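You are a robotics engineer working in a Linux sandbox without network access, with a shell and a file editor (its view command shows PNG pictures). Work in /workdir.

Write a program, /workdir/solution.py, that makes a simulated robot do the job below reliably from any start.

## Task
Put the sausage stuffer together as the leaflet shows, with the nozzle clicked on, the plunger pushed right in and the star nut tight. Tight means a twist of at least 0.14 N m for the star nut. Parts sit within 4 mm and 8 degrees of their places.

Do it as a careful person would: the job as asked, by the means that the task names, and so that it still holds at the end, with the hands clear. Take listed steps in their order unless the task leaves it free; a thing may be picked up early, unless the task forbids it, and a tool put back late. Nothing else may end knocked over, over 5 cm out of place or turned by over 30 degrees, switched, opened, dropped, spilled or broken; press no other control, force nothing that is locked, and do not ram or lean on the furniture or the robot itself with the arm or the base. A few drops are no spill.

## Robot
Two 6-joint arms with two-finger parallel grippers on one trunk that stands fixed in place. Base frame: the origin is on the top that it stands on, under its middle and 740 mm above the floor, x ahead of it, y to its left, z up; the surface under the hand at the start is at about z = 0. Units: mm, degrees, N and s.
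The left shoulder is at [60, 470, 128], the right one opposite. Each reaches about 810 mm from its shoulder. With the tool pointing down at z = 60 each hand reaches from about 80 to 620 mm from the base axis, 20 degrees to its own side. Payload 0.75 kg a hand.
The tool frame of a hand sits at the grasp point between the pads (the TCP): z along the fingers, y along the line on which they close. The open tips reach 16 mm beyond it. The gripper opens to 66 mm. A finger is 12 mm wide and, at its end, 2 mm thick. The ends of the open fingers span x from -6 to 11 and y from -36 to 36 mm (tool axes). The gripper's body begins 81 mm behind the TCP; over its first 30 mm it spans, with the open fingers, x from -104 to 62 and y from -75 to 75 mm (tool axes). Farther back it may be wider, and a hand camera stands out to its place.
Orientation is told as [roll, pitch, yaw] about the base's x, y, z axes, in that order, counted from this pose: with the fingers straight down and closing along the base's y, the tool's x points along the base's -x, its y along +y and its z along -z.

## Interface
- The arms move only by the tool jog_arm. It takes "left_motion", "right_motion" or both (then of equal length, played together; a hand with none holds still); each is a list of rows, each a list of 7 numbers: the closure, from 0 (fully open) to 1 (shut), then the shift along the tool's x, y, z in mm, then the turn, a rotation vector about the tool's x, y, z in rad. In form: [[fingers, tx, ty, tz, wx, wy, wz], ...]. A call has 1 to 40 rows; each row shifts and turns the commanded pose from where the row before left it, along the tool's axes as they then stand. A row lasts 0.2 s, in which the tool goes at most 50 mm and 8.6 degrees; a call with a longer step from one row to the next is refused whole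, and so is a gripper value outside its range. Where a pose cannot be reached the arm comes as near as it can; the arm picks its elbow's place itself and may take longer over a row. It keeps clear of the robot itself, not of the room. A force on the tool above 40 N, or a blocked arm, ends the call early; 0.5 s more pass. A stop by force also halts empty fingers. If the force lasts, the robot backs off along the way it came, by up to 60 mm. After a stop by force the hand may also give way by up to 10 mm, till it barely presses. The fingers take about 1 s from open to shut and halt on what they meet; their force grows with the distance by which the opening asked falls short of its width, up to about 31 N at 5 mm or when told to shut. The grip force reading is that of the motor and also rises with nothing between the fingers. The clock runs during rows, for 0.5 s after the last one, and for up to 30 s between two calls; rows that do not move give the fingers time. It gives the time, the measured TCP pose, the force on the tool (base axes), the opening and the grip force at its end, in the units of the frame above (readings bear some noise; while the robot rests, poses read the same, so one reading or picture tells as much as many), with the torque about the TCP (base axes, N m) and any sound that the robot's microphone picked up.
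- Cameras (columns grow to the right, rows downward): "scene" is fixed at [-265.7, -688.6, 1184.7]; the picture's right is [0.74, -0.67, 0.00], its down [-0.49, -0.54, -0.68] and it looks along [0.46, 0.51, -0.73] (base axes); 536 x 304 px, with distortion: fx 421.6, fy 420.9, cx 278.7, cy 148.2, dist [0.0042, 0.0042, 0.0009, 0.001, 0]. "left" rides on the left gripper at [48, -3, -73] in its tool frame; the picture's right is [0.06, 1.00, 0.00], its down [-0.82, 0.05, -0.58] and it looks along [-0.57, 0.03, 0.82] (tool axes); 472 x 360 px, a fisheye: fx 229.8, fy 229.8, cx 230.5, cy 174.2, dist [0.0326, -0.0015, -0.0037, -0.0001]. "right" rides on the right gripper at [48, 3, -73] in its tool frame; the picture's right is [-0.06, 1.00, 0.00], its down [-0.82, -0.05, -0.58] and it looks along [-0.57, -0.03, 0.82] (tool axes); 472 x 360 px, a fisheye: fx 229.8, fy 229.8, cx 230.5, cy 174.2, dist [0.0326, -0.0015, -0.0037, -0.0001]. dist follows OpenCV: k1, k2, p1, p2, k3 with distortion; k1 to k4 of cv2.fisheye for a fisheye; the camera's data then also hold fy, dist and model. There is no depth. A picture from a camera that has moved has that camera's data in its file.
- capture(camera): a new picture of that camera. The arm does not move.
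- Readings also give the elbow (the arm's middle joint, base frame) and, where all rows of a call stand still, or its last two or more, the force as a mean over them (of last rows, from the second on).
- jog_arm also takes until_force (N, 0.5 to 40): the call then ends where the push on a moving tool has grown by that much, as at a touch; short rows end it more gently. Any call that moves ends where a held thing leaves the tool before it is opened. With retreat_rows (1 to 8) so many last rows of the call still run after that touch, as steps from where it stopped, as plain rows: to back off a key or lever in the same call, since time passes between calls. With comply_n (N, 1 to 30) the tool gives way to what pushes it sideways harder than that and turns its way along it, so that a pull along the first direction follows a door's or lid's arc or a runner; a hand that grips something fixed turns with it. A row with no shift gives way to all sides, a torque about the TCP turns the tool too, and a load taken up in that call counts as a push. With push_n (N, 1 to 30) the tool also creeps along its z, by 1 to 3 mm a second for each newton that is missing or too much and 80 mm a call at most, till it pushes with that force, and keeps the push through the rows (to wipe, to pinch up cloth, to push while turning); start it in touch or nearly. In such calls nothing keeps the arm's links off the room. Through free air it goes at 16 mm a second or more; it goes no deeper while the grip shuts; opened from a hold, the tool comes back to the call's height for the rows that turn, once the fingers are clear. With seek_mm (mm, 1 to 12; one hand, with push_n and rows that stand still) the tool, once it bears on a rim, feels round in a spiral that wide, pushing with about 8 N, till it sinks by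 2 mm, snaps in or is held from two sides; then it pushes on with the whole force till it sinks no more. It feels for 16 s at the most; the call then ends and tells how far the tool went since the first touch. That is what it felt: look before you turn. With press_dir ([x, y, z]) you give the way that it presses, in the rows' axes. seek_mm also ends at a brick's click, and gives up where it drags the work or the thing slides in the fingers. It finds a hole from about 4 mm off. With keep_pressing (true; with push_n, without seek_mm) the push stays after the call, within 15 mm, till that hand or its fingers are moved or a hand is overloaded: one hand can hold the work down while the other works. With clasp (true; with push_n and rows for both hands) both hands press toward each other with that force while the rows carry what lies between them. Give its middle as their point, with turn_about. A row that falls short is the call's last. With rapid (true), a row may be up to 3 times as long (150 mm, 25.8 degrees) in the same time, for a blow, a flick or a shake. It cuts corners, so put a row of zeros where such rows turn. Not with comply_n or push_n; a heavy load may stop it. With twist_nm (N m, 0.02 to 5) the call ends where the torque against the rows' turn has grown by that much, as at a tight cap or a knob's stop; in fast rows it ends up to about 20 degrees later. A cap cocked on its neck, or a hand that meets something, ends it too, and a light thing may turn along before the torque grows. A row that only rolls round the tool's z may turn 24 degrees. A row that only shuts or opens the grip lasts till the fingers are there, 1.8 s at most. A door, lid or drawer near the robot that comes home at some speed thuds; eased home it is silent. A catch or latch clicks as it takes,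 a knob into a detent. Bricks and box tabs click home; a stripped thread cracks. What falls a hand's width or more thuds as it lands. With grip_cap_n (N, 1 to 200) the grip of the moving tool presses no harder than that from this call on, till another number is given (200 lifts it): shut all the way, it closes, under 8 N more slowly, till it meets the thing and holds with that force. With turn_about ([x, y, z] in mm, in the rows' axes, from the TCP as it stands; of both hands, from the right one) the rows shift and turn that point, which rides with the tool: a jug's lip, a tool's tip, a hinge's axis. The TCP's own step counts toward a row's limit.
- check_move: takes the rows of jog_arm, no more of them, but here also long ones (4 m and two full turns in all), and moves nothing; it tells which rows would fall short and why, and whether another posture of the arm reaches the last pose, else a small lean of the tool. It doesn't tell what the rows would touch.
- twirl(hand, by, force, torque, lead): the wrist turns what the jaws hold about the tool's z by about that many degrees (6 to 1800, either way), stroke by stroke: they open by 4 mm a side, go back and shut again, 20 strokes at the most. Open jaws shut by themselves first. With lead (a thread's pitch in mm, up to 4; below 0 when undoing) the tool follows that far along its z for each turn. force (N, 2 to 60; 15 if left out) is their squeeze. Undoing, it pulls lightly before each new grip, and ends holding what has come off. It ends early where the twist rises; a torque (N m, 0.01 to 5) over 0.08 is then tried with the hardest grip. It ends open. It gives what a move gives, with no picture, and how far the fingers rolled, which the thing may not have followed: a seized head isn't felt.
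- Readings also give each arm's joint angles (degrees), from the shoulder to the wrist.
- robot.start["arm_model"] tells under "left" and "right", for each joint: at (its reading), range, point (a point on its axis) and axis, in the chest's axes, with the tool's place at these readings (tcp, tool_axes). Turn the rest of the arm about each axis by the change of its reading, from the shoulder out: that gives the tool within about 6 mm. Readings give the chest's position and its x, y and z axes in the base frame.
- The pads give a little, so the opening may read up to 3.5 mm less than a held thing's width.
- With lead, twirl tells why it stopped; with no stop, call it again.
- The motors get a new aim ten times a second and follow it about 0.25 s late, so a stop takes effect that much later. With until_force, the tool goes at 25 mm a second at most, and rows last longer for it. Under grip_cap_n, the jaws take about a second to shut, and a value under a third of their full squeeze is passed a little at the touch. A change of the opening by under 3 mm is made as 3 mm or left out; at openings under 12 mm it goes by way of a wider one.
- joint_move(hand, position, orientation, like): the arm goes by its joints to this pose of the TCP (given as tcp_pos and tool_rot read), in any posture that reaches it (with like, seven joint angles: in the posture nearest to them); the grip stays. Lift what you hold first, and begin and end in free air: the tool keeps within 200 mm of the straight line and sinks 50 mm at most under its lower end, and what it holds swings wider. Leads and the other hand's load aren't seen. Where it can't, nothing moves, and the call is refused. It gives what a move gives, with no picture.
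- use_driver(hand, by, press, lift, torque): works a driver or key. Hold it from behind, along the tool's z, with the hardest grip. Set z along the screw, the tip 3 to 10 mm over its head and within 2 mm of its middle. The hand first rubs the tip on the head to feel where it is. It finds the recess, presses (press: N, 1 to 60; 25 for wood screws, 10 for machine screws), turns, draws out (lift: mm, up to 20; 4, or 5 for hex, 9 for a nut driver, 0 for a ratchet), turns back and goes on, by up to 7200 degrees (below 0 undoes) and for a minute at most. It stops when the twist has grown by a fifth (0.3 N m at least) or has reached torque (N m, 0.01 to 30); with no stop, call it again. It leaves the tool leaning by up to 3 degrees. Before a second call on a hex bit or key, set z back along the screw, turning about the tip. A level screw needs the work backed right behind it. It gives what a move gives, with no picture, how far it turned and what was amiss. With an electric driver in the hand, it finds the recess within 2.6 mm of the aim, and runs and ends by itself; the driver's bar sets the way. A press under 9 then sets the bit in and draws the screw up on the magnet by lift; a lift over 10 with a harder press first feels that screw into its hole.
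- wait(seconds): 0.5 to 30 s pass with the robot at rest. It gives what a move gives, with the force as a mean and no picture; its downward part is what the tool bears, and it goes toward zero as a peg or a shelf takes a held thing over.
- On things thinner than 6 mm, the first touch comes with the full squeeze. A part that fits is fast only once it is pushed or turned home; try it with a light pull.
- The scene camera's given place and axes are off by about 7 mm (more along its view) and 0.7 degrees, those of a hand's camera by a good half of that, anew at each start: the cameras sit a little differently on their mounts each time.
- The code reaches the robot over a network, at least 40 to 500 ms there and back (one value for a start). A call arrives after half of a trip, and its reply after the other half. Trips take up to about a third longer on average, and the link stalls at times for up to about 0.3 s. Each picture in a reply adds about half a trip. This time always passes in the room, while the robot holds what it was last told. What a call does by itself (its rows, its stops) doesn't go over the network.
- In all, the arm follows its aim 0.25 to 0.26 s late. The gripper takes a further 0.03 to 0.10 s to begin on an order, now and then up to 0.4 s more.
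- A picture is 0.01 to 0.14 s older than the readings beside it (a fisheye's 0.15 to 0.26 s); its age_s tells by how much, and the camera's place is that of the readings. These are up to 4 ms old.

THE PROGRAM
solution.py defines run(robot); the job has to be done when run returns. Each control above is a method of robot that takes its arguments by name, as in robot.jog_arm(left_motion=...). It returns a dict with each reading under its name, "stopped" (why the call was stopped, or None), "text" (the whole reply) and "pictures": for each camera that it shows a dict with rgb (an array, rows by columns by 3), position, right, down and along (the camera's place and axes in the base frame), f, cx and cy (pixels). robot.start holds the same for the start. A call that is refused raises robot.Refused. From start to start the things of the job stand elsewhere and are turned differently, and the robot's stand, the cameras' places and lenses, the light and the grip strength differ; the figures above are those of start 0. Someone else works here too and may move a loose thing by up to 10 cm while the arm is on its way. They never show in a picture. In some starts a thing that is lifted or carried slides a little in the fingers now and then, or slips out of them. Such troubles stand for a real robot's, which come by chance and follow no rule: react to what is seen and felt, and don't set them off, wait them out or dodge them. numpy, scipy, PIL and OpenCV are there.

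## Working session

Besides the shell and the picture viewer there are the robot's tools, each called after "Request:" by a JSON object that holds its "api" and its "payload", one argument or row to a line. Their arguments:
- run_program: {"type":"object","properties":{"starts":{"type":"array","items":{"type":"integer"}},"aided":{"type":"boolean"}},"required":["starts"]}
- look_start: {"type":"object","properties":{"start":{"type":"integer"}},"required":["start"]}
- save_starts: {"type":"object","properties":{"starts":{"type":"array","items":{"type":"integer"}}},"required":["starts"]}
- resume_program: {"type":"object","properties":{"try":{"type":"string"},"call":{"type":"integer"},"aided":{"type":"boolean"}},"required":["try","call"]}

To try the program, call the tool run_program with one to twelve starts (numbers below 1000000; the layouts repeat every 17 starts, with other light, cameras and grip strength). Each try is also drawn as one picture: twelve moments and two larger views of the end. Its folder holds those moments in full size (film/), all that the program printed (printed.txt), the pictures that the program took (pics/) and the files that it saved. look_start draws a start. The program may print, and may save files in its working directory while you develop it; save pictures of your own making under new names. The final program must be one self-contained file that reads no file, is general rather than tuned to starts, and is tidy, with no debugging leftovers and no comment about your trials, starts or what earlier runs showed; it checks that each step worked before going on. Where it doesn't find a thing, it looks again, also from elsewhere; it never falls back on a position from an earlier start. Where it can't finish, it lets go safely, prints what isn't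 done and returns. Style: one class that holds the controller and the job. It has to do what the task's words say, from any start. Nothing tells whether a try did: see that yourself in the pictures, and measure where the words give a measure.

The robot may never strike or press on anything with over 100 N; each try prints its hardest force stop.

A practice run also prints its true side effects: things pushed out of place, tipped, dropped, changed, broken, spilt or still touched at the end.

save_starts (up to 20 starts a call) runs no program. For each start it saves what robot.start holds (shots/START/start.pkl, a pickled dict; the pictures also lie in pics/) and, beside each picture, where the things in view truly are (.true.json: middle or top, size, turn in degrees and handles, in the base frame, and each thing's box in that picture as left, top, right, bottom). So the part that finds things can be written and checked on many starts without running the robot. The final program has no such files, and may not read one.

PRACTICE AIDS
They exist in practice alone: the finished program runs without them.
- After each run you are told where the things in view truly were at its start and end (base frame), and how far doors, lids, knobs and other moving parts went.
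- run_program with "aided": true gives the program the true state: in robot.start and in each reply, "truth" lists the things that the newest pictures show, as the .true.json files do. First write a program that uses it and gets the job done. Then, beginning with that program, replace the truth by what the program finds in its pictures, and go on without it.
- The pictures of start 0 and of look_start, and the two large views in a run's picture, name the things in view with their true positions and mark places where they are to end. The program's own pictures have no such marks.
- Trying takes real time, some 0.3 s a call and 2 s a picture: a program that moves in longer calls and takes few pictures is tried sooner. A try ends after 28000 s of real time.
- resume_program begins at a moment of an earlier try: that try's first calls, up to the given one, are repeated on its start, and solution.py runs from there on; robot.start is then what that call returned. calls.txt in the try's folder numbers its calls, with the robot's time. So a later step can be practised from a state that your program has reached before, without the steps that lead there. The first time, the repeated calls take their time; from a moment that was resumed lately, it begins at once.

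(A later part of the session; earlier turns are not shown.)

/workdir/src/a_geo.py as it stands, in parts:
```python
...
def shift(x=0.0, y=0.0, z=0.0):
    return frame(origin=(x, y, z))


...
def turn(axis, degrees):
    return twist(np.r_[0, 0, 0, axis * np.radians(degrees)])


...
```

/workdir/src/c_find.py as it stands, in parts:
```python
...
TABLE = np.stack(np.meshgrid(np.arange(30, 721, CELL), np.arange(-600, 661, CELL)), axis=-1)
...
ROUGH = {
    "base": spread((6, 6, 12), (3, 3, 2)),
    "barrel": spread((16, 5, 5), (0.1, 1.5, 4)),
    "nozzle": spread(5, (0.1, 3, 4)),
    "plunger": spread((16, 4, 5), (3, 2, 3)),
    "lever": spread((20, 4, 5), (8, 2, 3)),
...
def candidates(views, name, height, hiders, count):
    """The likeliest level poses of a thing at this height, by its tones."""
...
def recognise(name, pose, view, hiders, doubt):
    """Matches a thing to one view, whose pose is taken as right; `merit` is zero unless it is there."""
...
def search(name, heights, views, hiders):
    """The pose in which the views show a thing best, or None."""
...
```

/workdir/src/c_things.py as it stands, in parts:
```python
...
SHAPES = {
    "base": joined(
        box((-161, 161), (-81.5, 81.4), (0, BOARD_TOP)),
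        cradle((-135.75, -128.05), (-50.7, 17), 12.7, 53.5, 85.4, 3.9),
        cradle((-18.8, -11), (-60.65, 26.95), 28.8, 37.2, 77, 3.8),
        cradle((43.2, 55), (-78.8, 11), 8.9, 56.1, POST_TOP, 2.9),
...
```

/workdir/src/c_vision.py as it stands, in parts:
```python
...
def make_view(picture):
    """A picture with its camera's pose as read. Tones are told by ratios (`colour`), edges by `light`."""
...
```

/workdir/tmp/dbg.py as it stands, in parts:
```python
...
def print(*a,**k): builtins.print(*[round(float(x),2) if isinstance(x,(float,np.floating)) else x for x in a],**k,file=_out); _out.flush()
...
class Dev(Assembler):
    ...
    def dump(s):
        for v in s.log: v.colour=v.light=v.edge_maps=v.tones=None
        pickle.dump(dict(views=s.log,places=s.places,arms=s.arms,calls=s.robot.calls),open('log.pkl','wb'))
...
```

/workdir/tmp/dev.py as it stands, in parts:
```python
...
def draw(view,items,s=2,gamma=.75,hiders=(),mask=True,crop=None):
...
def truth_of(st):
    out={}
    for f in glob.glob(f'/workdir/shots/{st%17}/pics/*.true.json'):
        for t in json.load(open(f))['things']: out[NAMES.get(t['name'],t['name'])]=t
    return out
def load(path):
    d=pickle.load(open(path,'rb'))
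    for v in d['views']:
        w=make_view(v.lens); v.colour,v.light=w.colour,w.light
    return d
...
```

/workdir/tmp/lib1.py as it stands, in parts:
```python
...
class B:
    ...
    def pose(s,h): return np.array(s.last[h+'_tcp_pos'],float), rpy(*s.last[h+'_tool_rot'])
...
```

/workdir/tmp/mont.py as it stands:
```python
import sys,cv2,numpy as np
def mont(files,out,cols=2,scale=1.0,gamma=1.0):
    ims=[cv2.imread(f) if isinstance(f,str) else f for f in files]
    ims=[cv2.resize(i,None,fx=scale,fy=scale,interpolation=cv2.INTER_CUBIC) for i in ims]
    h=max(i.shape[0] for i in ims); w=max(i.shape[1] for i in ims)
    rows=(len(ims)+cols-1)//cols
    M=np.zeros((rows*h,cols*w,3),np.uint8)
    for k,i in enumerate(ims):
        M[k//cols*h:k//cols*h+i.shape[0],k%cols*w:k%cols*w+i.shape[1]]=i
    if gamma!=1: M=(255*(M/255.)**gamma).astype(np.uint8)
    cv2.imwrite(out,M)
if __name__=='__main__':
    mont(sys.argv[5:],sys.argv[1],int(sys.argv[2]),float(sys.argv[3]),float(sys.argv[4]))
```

```bash
cd /workdir && cat tmp/t_att.py; echo ------; cat tmp/xb.py; echo ------; cat tmp/dbg.py; echo -----; cat tmp/x3.py; echo -----; cat tmp/ed.py; echo ----; cat tmp/dev.py | head -80; cat st.sh lg.sh
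```

```text
exec(open('/workdir/tmp/dev.py').read())
import re
def nut_atts(pose):
    out=[]
    for tilt,yaws in ((0,(0,30)),(180,(0,30)),(90,range(0,360,45)),(54,range(0,360,45))):
        att=turn(X,tilt); h=-apply(att,np.concatenate(SHAPES['nut'].corners))[:,2].min(); c=adjoint(inv(att))
        out+=[(tilt,h,shift(*pose[:2,3],h)@turn(Z,y)@att,c@spread((4,4,1.5),(1,1,15))@c.T) for y in yaws]
    return out
def test(run,ids):
    d=pickle.load(open(f'/workdir/runs/{run}/log.pkl','rb'))
    for i in ids:
        v=d['views'][i]; w=make_view(v.lens); v.colour,v.light=w.colour,w.light
        fits=dict(getattr(v,'fits',[]))
        P=v.pose@fits['nut'] if 'nut' in fits else v.places['nut']
        hid=[(SHAPES[n],p) for n,p in v.places.items() if n!='nut']
        t=time.time(); best={}
        for tilt,h,p,D in nut_atts(P):
            f=recognise('nut',p,v,hid,D); sc=f.support-((f.pose[2,3]-h)/12)**2
            if tilt not in best or sc>best[tilt][0]: best[tilt]=(sc,f.support,f.weight,f.pose[2,3]-h)
        print(run[-2:],i,'d%.0f'%np.linalg.norm(P[:3,3]-v.pose[:3,3]),'sl%.0f'%angle(v.pose[:3,3]-P[:3,3],Z),' | '.join('%d: %.2f s%.2f w%d dz%+.1f'%(k,*x) for k,x in best.items()),'->',max(best,key=best.get),'%.1fs'%(time.time()-t))
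def ids(run,a,b,n=5):
    L=open(f'/workdir/runs/{run}/dbg.txt',errors='ignore').read(); L=L[re.search(a,L).start():]
    return [int(m[2]) for m in re.finditer(r'(located|spot)#(\d+) .* nut',L)][:n]
for run in ['039_start43','039_start46','039_start47','039_start44','039_start45','039_start48']:
    test(run,ids(run,'INJECT drop nut',None,4))
for run in ['034_start24','034_start26','033_start25']: test(run,ids(run,'MARK',None,4))
------
def script(a):
    """drop each part once: at lift (45 mm), and put back once"""
    done=set(); orig=a.pick
    def pick(name,hand,plan,holds):
        orig(name,hand,plan,holds)
        if name not in done:
            done.add(name); print('Setback INJECT drop',name)
            a.glide(hand,shift(z=-12)@a.tool(hand),speed=15)
            a.fingers(hand,66); a.fingers(hand,0)
            r=a.robot.capture(camera='scene')
            print('Setback TRUTH',[(t['centre'],t['yaw'],t['tilt']) for t in r['truth'] if t['name'].endswith(name)])
            raise Setback('dropped')
        elif name+'2' not in done:
            done.add(name+'2'); print('Setback INJECT put back',name); a.empty_hands(); raise Setback('put back')
    type(a).pick=lambda s,*k: pick(*k)
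    a.run()
------


import pickle, time as _time, base64, zlib, traceback
np.set_printoptions(suppress=True,linewidth=200,precision=1)
def dd(T): return untwist(T)*[1,1,1,57.3,57.3,57.3]
import builtins
_out=open('dbg.txt','w')
def print(*a,**k): builtins.print(*[round(float(x),2) if isinstance(x,(float,np.floating)) else x for x in a],**k,file=_out); _out.flush()
class Proxy:
    def __init__(s,r): s._r=r; s.n=0; s.start=r.start; s.Refused=r.Refused; s.calls=[]
    def __getattr__(s,k):
        f=getattr(s._r,k)
        def g(**a):
            r=f(**a); s.n+=1
            s.calls.append((s.n,k,a,{q:x for q,x in r.items() if q not in('pictures','truth')}))
            extra=[l for l in r['text'].split('\n') if not l.startswith(('time_s','left_','right_','chest','left joints','right joints'))]
            if (extra and k!='capture') or r['stopped']: print('   [%d] TEXT'%s.n,r['stopped'],extra)
            return r
        return g
class Dev(Assembler):
    log=[]
    def __init__(s,robot):
        super().__init__(Proxy(robot))
        if 'STATE' in globals():
            st=pickle.loads(zlib.decompress(base64.b64decode(STATE))); s.robot.n=st.pop('n'); vars(s).update(st)
            s.reading=s.robot._r.start
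            if 'left_tcp_pos' not in s.reading: s.reading=st['reading']
    def mark(s,tag):
        st={k:v for k,v in vars(s).items() if k not in('robot',)}; st['n']=s.robot.n
        st['reading']={k:x for k,x in s.reading.items() if k not in('pictures','truth')}
        pickle.dump(st,open('state_%s.pkl'%tag,'wb')); print('MARK',tag,'call',s.robot.n,'t=%.0f'%s.reading['time_s'])
    def note(s,tag,view=None,found=None,*more):
        vs=view if isinstance(view,list) and view and isinstance(view[0],Record) else [view] if isinstance(view,Record) and hasattr(view,'lens') else []
        if vs:
            name='base' if tag=='base' else more[0]; view=vs[0]
            for v in vs: v.fits=getattr(v,'fits',[])+[(name,inv(v.pose)@found.pose)]
            if tag=='base': print('  base#%d %s sup %.2f w %d'%(view.n,view.hand,found.support,found.weight),dd(inv(s.places['base'])@found.pose))
            else: print('  %s#%s s%.2f w%d l%.2f'%(tag,','.join(str(v.n) for v in vs),found.support,found.weight,getattr(found,'likeness',0)),found.pose[:3,3],'ypr %.1f %.1f %.1f'%(heading(found.pose[:,0]),np.degrees(np.arcsin(found.pose[2,0])),np.degrees(np.arcsin(found.pose[2,1]))),*more)
        else: print('%.0fs [%d]'%(s.reading['time_s'],s.robot.n),tag,*[x for x in (view,found,*more) if x is not None])
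    def snap(s,hand):
        v=super().snap(hand); v.n=len(s.log); v.reading={k:x for k,x in s.reading.items() if k!='pictures'}; v.places=dict(s.places)
        v.arms=pickle.loads(pickle.dumps(s.arms)); s.log.append(v)
        for o in s.log[:-(17 if 'leaflet' not in s.places else 6)]:
            if o.light is not None: o.colour=o.light=o.edge_maps=o.tones=None
        return v
    def dump(s):
        for v in s.log: v.colour=v.light=v.edge_maps=v.tones=None
        pickle.dump(dict(views=s.log,places=s.places,arms=s.arms,calls=s.robot.calls),open('log.pkl','wb'))
def run(robot):
    a=Dev(robot); t=_time.process_time()
    try: script(a)
    except Exception: print(traceback.format_exc()); builtins.print(traceback.format_exc()[-300:])
    finally: a.dump(); print('cpu',_time.process_time()-t,'rss MB',__import__('resource').getrusage(0).ru_maxrss/1024)
-----
def script(a): a.run()
-----
def sub(f,a,b,n=1):
    f='/workdir/src/'+f; s=open(f).read(); assert s.count(a)>=1,(f,a); assert n==0 or s.count(a)==1,('ambiguous',f,a); open(f,'w').write(s.replace(a,b))
def block(f,a,b,new):
    f='/workdir/src/'+f; s=open(f).read(); i=s.index(a); j=s.index(b,i+1) if b else len(s); open(f,'w').write(s[:i]+new+s[j:])
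----
import sys,pickle,glob,time
sys.path.insert(0,'/workdir/tmp')
from mont import mont
ORDER=['a_geo','b_shape','c_things','c_vision','c_find','d_arm','e_motion','f_look','g_hand','h_job']
import os
for _f in ORDER:
    if os.path.exists(f'/workdir/src/{_f}.py') and _f<'e': exec(compile(open(f'/workdir/src/{_f}.py').read(),_f,'exec'))
exec(compile(''.join(open(f'/workdir/src/{_f}.py').read() for _f in ORDER if _f>='e' and os.path.exists(f'/workdir/src/{_f}.py')),'cls','exec'))
np.set_printoptions(suppress=True,linewidth=200,precision=2)
def draw(view,items,s=2,gamma=.75,hiders=(),mask=True,crop=None):
    im=cv2.resize(np.ascontiguousarray(view.lens['rgb'][:,:,::-1]),None,fx=s,fy=s,interpolation=cv2.INTER_CUBIC)
    im=(255*(im/255.)**gamma).astype(np.uint8)
    if mask:
        b=cv2.resize(view.blocked,None,fx=s,fy=s,interpolation=cv2.INTER_NEAREST); im[(b-cv2.erode(b,np.ones((2,2))))>0]=(255,0,255)
    for k,(m,T) in enumerate(items):
        v=seen_edges(view,m,T,[it for j,it in enumerate(items) if j!=k]+list(hiders))
        for p in v.pixels: cv2.circle(im,tuple(np.round(((p+.5)*s-.5)*16).astype(int)),int(6+2*s),[(0,255,0),(255,255,0),(0,255,255),(255,128,0)][k%4],-1,cv2.LINE_AA,4)
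    if crop is not None:
        c,r=crop; c=project(view,apply(inv(view.pose),c)); r=np.ones(2,int)*r
        x,y=np.clip(c,r,np.array([472,360])-r).astype(int); im=im[(y-r[1])*s:(y+r[1])*s,(x-r[0])*s:(x+r[0])*s]
    return np.ascontiguousarray(im[::-1,::-1])
def readpose(r,h): return frame(Rotation.from_euler('xyz',r[h+'_tool_rot'],degrees=True).as_matrix(),r[h+'_tcp_pos'])@turn(Y,180)
def dd(T): return untwist(T)*[1,1,1,57.3,57.3,57.3]
import json
NAMES={'stuffer barrel':'barrel','plunger':'plunger','stuffer lever':'lever','sausage nozzle':'nozzle','star nut':'nut','leaflet':'leaflet'}
def truth_of(st):
    out={}
    for f in glob.glob(f'/workdir/shots/{st%17}/pics/*.true.json'):
        for t in json.load(open(f))['things']: out[NAMES.get(t['name'],t['name'])]=t
    return out
def load(path):
    d=pickle.load(open(path,'rb'))
    for v in d['views']:
        w=make_view(v.lens); v.colour,v.light=w.colour,w.light
    return d
HEIGHT=dict(barrel=42,nozzle=30,plunger=32,lever=10,nut=11,leaflet=0)
def rect(v,T,xs,ys,s=10,plane=None):
    eye=apply(inv(T),v.pose[:3,3]); 
    side=unit(np.cross(X,eye*[0,1,1])) if plane is None else plane
    gx,gy=np.meshgrid(np.arange(xs[0],xs[1],1/s),np.arange(ys[0],ys[1],1/s))
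    P=gx[...,None]*X+gy[...,None]*side
    im=cv2.remap(np.ascontiguousarray(v.lens['rgb'][:,:,::-1]),project(v,apply(inv(v.pose)@T,P)).astype(np.float32),None,cv2.INTER_CUBIC)
    for x in range(int(np.ceil(xs[0]/5))*5,xs[1],5):
        c=int((x-xs[0])*s); im[:12 if x%10 else 22,c]=(0,0,255); im[-12:,c]=(0,0,255); im[::6,c]=(0,255,0)
        if x%10==0: cv2.putText(im,str(x),(c+2,32),0,.45,(0,0,255),1)
    for y in range(int(np.ceil(ys[0]/5))*5,ys[1],5):
        im[int((y-ys[0])*s),::6]=(0,255,0)
    cv2.putText(im,'eye %d %d'%(eye[0],np.hypot(*eye[1:])),(5,im.shape[0]-18),0,.5,(0,0,0),1)
    return im
def ray(v,px,py,s=1,off=(0,0)):
    """ray (camera axes) of a pixel in the rotated, scaled viewer picture"""
    u=471-(off[0]+(px+.5)/s-.5); w=359-(off[1]+(py+.5)/s-.5); L=v.lens
    p=cv2.fisheye.undistortPoints(np.array([[[u,w]]],float),np.array([[L['f'],0,L['cx']],[0,L['fy'],L['cy']],[0,0,1]]),np.array(L['dist'][:4],float))[0,0]
    return unit(np.r_[p,1])
def hit(v,T,r,axis,val):
    C=inv(T)@v.pose; d=C[:3,:3]@r; return C[:3,3]+d*(val-C[axis,3])/d[axis]
# summary of the runs with this number
for r in /workdir/runs/$1_start*; do echo "== $(basename $r) $(grep -a MARK $r/dbg.txt | tail -1)"; grep -a "Setback\|Not done\|put together\|TEXT\|Error" $r/dbg.txt | grep -av "heard: snap\|TEXT None \[.stops so far" | sed 's/  */ /g' | cut -c1-${2:-130}; done
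grep -v "base#\|bias\|fingers\|\] aim\|   sink" /workdir/runs/$1/dbg.txt | sed -n "/${2:-.}/,/${3:-NEVER}/p" | sed 's/  */ /g' | cut -c1-190
```

```bash
cd /workdir && ls -t tmp/*.py | head -12; ls runs | tail -50 | tr '\n' ' '; for f in $(ls -t tmp/t_*.py | head -3); do echo "--- $f"; [ $f != tmp/t_att.py ] && cat $f; done; nproc; df -h /workdir | tail -1
```

```text
tmp/t_cand.py
tmp/t_dark.py
tmp/t_att2.py
tmp/t_att.py
tmp/xb.py
tmp/solution_035.py
tmp/tidy.py
tmp/xa.py
tmp/e1.py
tmp/y4.py
tmp/y3.py
tmp/y2.py
027_start4 027_start5 027_start7 027_start9 028_start4 029_start0 030_start1 030_start10 030_start3 030_start4 030_start6 030_start8 031_start11 031_start12 031_start14 031_start16 031_start17 031_start19 032_start12 033_start20 033_start21 033_start22 033_start24 033_start25 033_start29 033_start30 033_start32 034_start21 034_start24 034_start26 034_start27 034_start28 034_start33 035_start35 035_start36 035_start37 035_start38 035_start39 035_start40 035_start41 035_start42 036_start41 037_start41 038_start41 039_start43 039_start44 039_start45 039_start46 039_start47 039_start48 --- tmp/t_cand.py
exec(open('/workdir/tmp/dev.py').read())
import re,inspect
src=open('/workdir/src/c_find.py').read(); a=src.index('def candidates'); b=src.index('def recognise')
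exec(src[a:b].replace("found.append(shift(*TABLE[row, column], height) @ turn(Z, yaws[k]))","found.append((scores.max(),shift(*TABLE[row, column], height) @ turn(Z, yaws[k])))"))
def test(run,ids):
    d=pickle.load(open(f'/workdir/runs/{run}/log.pkl','rb'))
    for i in ids:
        v=d['views'][i]; w=make_view(v.lens); v.colour,v.light=w.colour,w.light; v.blocked=v.blocked|w.blocked
        hid=[(SHAPES[n],p) for n,p in v.places.items() if n!='nut']; out=[]
        for sc,p in candidates([v],'nut',11,hid,4):
            f=recognise('nut',p,v,hid,ROUGH['nut']); out.append('(%d,%d) c%.2f s%.2f w%d l%.2f'%(*p[:2,3],sc,f.support,f.weight,f.likeness))
        print(run[-2:],i,' | '.join(out))
def ids(run,a,n=5):
    L=open(f'/workdir/runs/{run}/dbg.txt',errors='ignore').read(); L=L[re.search(a,L).start():]
    return [int(m[2]) for m in re.finditer(r'(located)#(\d+) .* nut',L)][:n]
test('039_start43',range(48,57))
for run in ['039_start46','039_start47','039_start44','034_start24','034_start26','034_start27','033_start25']: test(run,ids(run,'INJECT drop nut' if '039' in run else 'MARK',3))
--- tmp/t_dark.py
import glob,cv2,numpy as np,json,sys
sys.path.insert(0,'tmp')
from mont import mont
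ims=[];rows=[]
for r in sorted(glob.glob('runs/03[01345]_start*')+glob.glob('runs/039_start*')):
    for h in('left','right'):
        fs=sorted(glob.glob(f'{r}/pics/*_{h}.png'))[:14]
        m=np.max([cv2.imread(f,0) for f in fs],0)
        j=json.load(open(fs[0][:-3]+'json'))
        col=m[:,215:250].max(1); dark=np.nonzero(col>70)[0].max()
        yy,xx=np.mgrid[:360,:472]; rad=np.hypot(xx-j['cx'],yy-j['cy'])
        rr=[k for k in range(230,300) if (m[(abs(rad-k)<1)&(yy<120)]>60).mean()>.7]
        rows.append((dark,max(rr) if rr else 0,round(j['f']),round(j['cy']),r[5:],h))
        if dark<350 and len(ims)<8: ims.append(cv2.cvtColor(m,8))
rows.sort(); print(rows[:12]); print(sorted((r[1],r[2]) for r in rows)[::8])
mont(ims,'tmp/a.png',4)
--- tmp/t_att2.py
exec(open('/workdir/tmp/t_att.py').read().split('def test')[0])
ims=[]
for run,i in (('039_start47',52),('039_start47',53),('039_start47',63),('039_start46',147),('039_start44',54),('039_start48',52)):
    d=pickle.load(open(f'/workdir/runs/{run}/log.pkl','rb'))
    v=d['views'][i]; w=make_view(v.lens); v.colour,v.light=w.colour,w.light
    P=v.pose@dict(v.fits)['nut']; hid=[(SHAPES[n],p) for n,p in v.places.items() if n!='nut']
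    f=max([(recognise('nut',p,v,hid,D),h) for t,h,p,D in nut_atts(P)],key=lambda x:x[0].support-((x[0].pose[2,3]-x[1])/12)**2)[0]
    print(f.support,f.pose[:3,3],f.pose[:3,2])
    ims.append(draw(v,[(SHAPES['nut'],f.pose)],5,gamma=.5,mask=False,crop=(f.pose[:3,3],50)))
mont(ims,'/workdir/tmp/a.png',3)
2
/dev/vda        252G  7.9G   74G  10% /
```

```bash
cd /workdir && cat > tmp/t_cand2.py <<'E'
exec(open('/workdir/tmp/dev.py').read())
import re
src=open('/workdir/src/c_find.py').read(); a=src.index('def candidates'); b=src.index('def recognise')
exec(src[a:b].replace("found.append(shift(*TABLE[row, column], height) @ turn(Z, yaws[k]))","found.append((scores.max(),shift(*TABLE[row, column], height) @ turn(Z, yaws[k])))"))
rows=[]
runs=sorted(glob.glob('runs/03[0134]_start*'))
for run in runs[int(sys.argv[1])::2]:
    try: d=pickle.load(open(f'{run}/log.pkl','rb'))
    except Exception: continue
    st=int(run.split('start')[1]); T=truth_of(st)['nut']; c=np.array(T.get('centre',T.get('middle')))
    L=open(f'{run}/dbg.txt',errors='ignore').read()
    i0=[i for i,v in enumerate(d['views']) if 'leaflet' in v.places][0]
    for i in range(i0,i0+6):
        v=d['views'][i]; w=make_view(v.lens); v.colour,v.light=w.colour,w.light; v.blocked=v.blocked|w.blocked
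        hid=[(SHAPES[n],p) for n,p in v.places.items() if n in('base','leaflet')]
        for sc,p in candidates([v],'nut',11,hid,4):
            f=recognise('nut',p,v,hid,ROUGH['nut'])
            rows.append((np.linalg.norm(p[:2,3]-c[:2])<25,sc,f.support,f.weight,f.likeness,np.linalg.norm(p[:3,3]-v.pose[:3,3]),*p[:2,3],st,i))
pickle.dump(rows,open(f'tmp/cand{sys.argv[1]}.pkl','wb'))
E
export OMP_NUM_THREADS=1 OPENBLAS_NUM_THREADS=1; (python3 tmp/t_cand2.py 0 & python3 tmp/t_cand2.py 1; wait) 2>&1 | tail; python3 - <<'E'
import pickle,numpy as np
np.set_printoptions(suppress=True,linewidth=200,precision=2)
r=np.array(pickle.load(open('/workdir/tmp/cand0.pkl','rb'))+pickle.load(open('/workdir/tmp/cand1.pkl','rb')),float)
t=r[r[:,0]>0]; f=r[r[:,0]==0]
print(len(t),len(f))
print('true, lowest score'); print(t[np.argsort(t[:,1])][:14,1:])
print('false, highest score'); print(f[np.argsort(-f[:,1])][:12,1:])
ok=f[(f[:,2]>.5)&(f[:,3]>12)&(f[:,4]>.3)]; print('false accepted',len(ok)); print(ok[np.argsort(-ok[:,1]-ok[:,2])][:10,1:])
E
```

```text
Traceback (most recent call last):
  File "/workdir/tmp/t_cand2.py", line 12, in <module>
    i0=[i for i,v in enumerate(d['views']) if 'leaflet' in v.places][0]
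       ~~~~~~~~~~~~~~~~~~~~~~~~~~~~~~~~~~~~~~~~~~~~~~~~~~~~~~~~~~~~~^^^
IndexError: list index out of rangeTraceback (most recent call last):
  File "<stdin>", line 3, in <module>
FileNotFoundError: [Errno 2] No such file or directory: '/workdir/tmp/cand1.pkl'
```

```bash
cd /workdir && sed -i "s/^    i0=.*/    i0=([i for i,v in enumerate(d['views']) if 'leaflet' in v.places]+[0])[0]\n    if not i0: continue/" tmp/t_cand2.py; export OMP_NUM_THREADS=1 OPENBLAS_NUM_THREADS=1; python3 tmp/t_cand2.py 1 2>&1 | tail; python3 - <<'E'
import pickle,numpy as np
np.set_printoptions(suppress=True,linewidth=200,precision=2)
r=np.array(pickle.load(open('/workdir/tmp/cand0.pkl','rb'))+pickle.load(open('/workdir/tmp/cand1.pkl','rb')),float)
t=r[r[:,0]>0]; f=r[r[:,0]==0]
print(len(t),len(f))
print('true, lowest score'); print(t[np.argsort(t[:,1])][:14,1:])
print('false, highest score'); print(f[np.argsort(-f[:,1])][:12,1:])
ok=f[(f[:,2]>.5)&(f[:,3]>12)&(f[:,4]>.3)]; print('false accepted',len(ok)); print(ok[np.argsort(-ok[:,1]-ok[:,2])][:10,1:])
E
```

```text
74 363
true, lowest score
[[  0.26   0.72  10.4    0.57 604.74 369.   303.    21.    15.  ]
 [  0.3    0.73  11.72   0.65 612.66 372.   306.     4.    15.  ]
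 [  0.33   0.71  12.25   0.61 523.65 354.   207.    30.    15.  ]
 [  0.4    0.68  14.26   0.91 630.36 546.   219.    14.    15.  ]
 [  0.45   0.77  12.01   0.94 427.82 435.   156.    32.    19.  ]
 [  0.5    0.79  21.09   0.99 501.7  489.   246.    28.    18.  ]
 [  0.51   0.79  20.45   0.99 511.57 489.   246.    11.    18.  ]
 [  0.53   0.78  18.94   0.91 548.02 543.   231.    14.    18.  ]
 [  0.58   0.74  18.67   0.97 529.59 438.   156.    32.    15.  ]
 [  0.58   0.74  17.45   1.   516.52 549.   390.    19.    18.  ]
 [  0.62   0.7   18.9    0.98 528.73 543.   420.    24.    19.  ]
 [  0.63   0.76  20.16   0.92 509.04 438.   159.    32.    18.  ]
 [  0.63   0.66  18.09   0.99 512.95 540.   420.    24.    19.  ]
 [  0.64   0.8   21.04   0.98 501.4  477.   255.    20.    18.  ]]
false, highest score
[[  0.74   0.59  20.12   0.9  355.64 246.   216.    19.    17.  ]
 [  0.73   0.53  16.04   0.87 381.01 207.   186.    22.    17.  ]
 [  0.71   0.45  14.11   0.89 312.31 300.   114.    27.    20.  ]
 [  0.71   0.42  12.99   0.9  331.1  243.   171.    19.    19.  ]
 [  0.7    0.41  12.86   0.91 316.16 240.   168.    19.    20.  ]
 [  0.7    0.51  17.55   0.8  320.02 204.   141.    22.    20.  ]
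 [  0.69   0.44  13.15   0.6  374.58 183.   225.    22.    17.  ]
 [  0.66   0.39  12.92   0.82 364.06 303.   165.    27.    17.  ]
 [  0.63   0.41  13.46   0.69 347.5  222.   261.    19.    17.  ]
 [  0.62   0.44  15.77   0.79 311.33 186.    60.    30.    20.  ]
 [  0.61   0.35   9.53   0.98 307.64  99.   378.    33.    19.  ]
 [  0.61   0.49  14.65   0.76 338.41 198.   135.    22.    19.  ]]
false accepted 42
[[  0.74   0.59  20.12   0.9  355.64 246.   216.    19.    17.  ]
 [  0.73   0.53  16.04   0.87 381.01 207.   186.    22.    17.  ]
 [  0.7    0.51  17.55   0.8  320.02 204.   141.    22.    20.  ]
 [  0.42   0.72  13.67   0.64 349.18 114.   258.    22.    18.  ]
 [  0.59   0.53  15.98   0.76 383.46 189.    42.    30.    19.  ]
 [  0.6    0.51  16.75   0.94 340.25 246.   141.    28.    19.  ]
 [  0.55   0.55  17.49   0.65 393.84 282.   135.    26.    17.  ]
 [  0.55   0.55  17.44   0.81 355.43 222.   225.    33.    17.  ]
 [  0.59   0.5   15.56   0.52 365.94 285.   282.    28.    18.  ]
 [  0.53   0.55  18.39   0.56 357.66 282.   183.    24.    17.  ]]
```

```bash
cd /workdir && cat > tmp/t_v.py <<'E'
exec(open('/workdir/tmp/dev.py').read())
ims=[]
for run,i,xy in (('031_start19',17,(246,216)),('033_start22',17,(207,186)),('034_start27',20,(300,114)),('033_start22',18,(114,258)),('034_start33',19,(99,378)),('033_start30',20,(186,60))):
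    d=pickle.load(open(f'/workdir/runs/{run}/log.pkl','rb')); v=d['views'][i]; w=make_view(v.lens); v.colour,v.light=w.colour,w.light
    ims.append(draw(v,[(SHAPES['nut'],shift(*xy,11))],1,gamma=.6))
mont(ims,'/workdir/tmp/a.png',3)
E
python3 tmp/t_v.py
```

```text
(no output)
```

View /workdir/tmp/a.png

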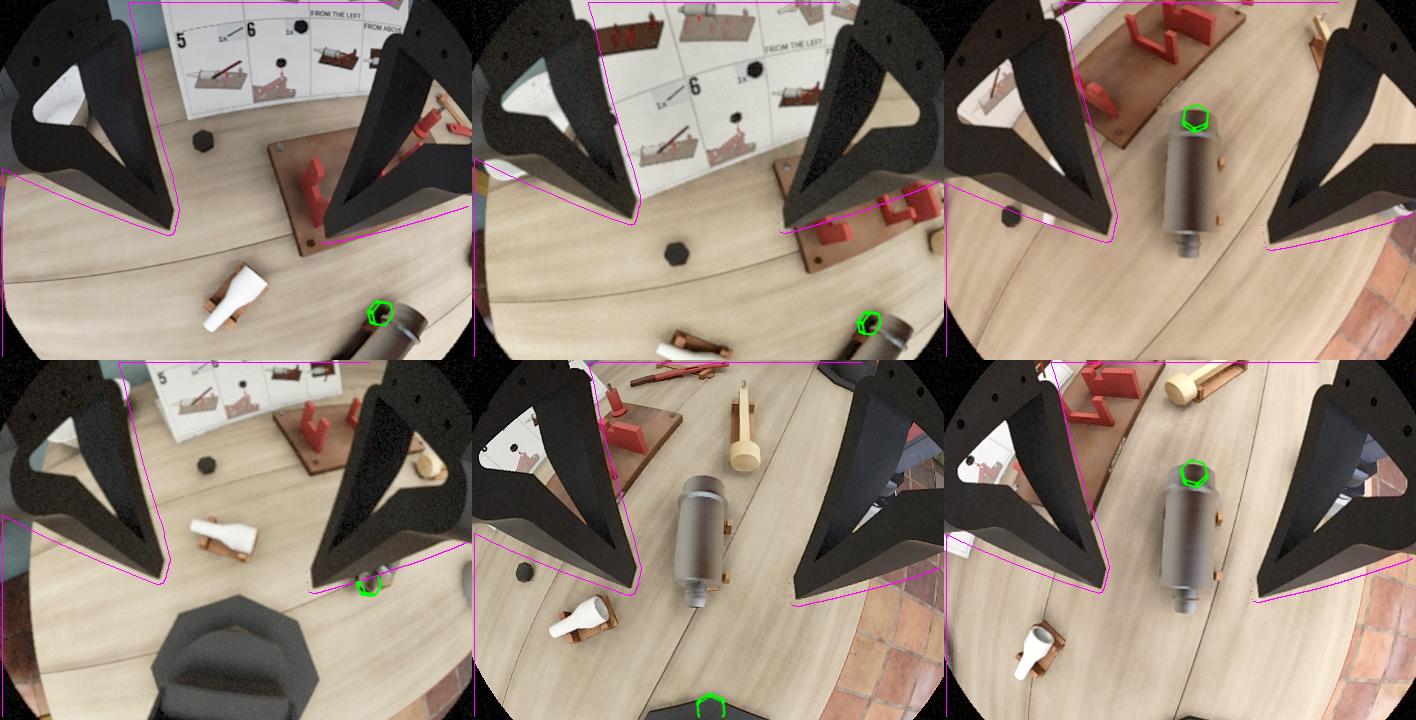

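```bash
cd /workdir && grep -ah "\] push " runs/03[01349]_start*/dbg.txt | python3 -c "
import sys,re,numpy as np
r=[[float(x) for x in re.findall(r'-?\d+\.?\d*',l.split('push')[1])][:7] for l in sys.stdin]
r=np.array(r); y=r[:,2]+42.5*np.radians(r[:,6]); z=r[:,3]-42.5*np.radians(r[:,5]); m=np.hypot(y,z)
print(len(r),np.percentile(m,[50,90,97,99,100]),np.percentile(r[:,1],[0,50,97,99,100])); o=np.argsort(-m)[:14]; print(np.c_[r[o],m[o]].round(1))"; grep -ah "gauge" runs/03[0134]_start*/dbg.txt | python3 -c "
import sys,re,numpy as np,collections
d=collections.defaultdict(list)
for l in sys.stdin:
    if 'gauge9' in l: continue
    m=re.search(r' s(\d\.\d+) w(\d+).* (barrel|nozzle|plunger|lever|nut)',l); d[m[3]].append(float(m[1]))
for k,v in d.items(): print(k,len(v),np.percentile(v,[0,1,5,50]).round(2))"
```

```text
155 [ 0.96582682  1.59864866  9.14953786 15.38913946 15.59188106] [-10.7    -2.8     3.008  23.192  23.9  ]
[[30.  23.9 -6.5 11.7  0.8 -2.4 -1.8 15.6]
 [27.  23.3 -6.4 11.6  0.9 -2.3 -1.8 15.4]
 [24.  23.1 -6.2 11.7  1.3 -2.2 -2.  15.4]
 [21.  22.8 -6.4 11.7  1.1 -2.1 -1.6 15.3]
 [18.   4.   2.1  9.8  0.7 -1.5  0.3 11.2]
 [15.  -3.3  1.2  7.   0.3 -1.1  0.1  7.9]
 [11.  -8.3  0.3  4.   0.2 -0.4 -0.   4.3]
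 [18.   0.4 -2.1  0.7 -0.1 -0.5  0.4  2.1]
 [21.   0.8 -1.7  0.8  0.  -0.6  0.2  2. ]
 [18.   2.1 -1.6  1.5 -0.1 -0.   0.7  1.8]
 [21.   0.5 -1.2  1.  -0.  -0.5  0.   1.8]
 [21.   2.2 -1.4  1.5 -0.1 -0.   0.5  1.8]
 [21.   1.1 -0.8  1.4  0.2 -0.2 -0.   1.7]
 [21.   1.8 -1.9  0.8 -0.5 -0.2  0.7  1.7]]
barrel 146 [0.68 0.68 0.7  0.75]
nut 398 [0.43 0.49 0.55 0.7 ]
nozzle 87 [0.69 0.72 0.79 0.9 ]
plunger 176 [0.5  0.53 0.6  0.79]
lever 302 [0.69 0.8  0.83 0.88]
```

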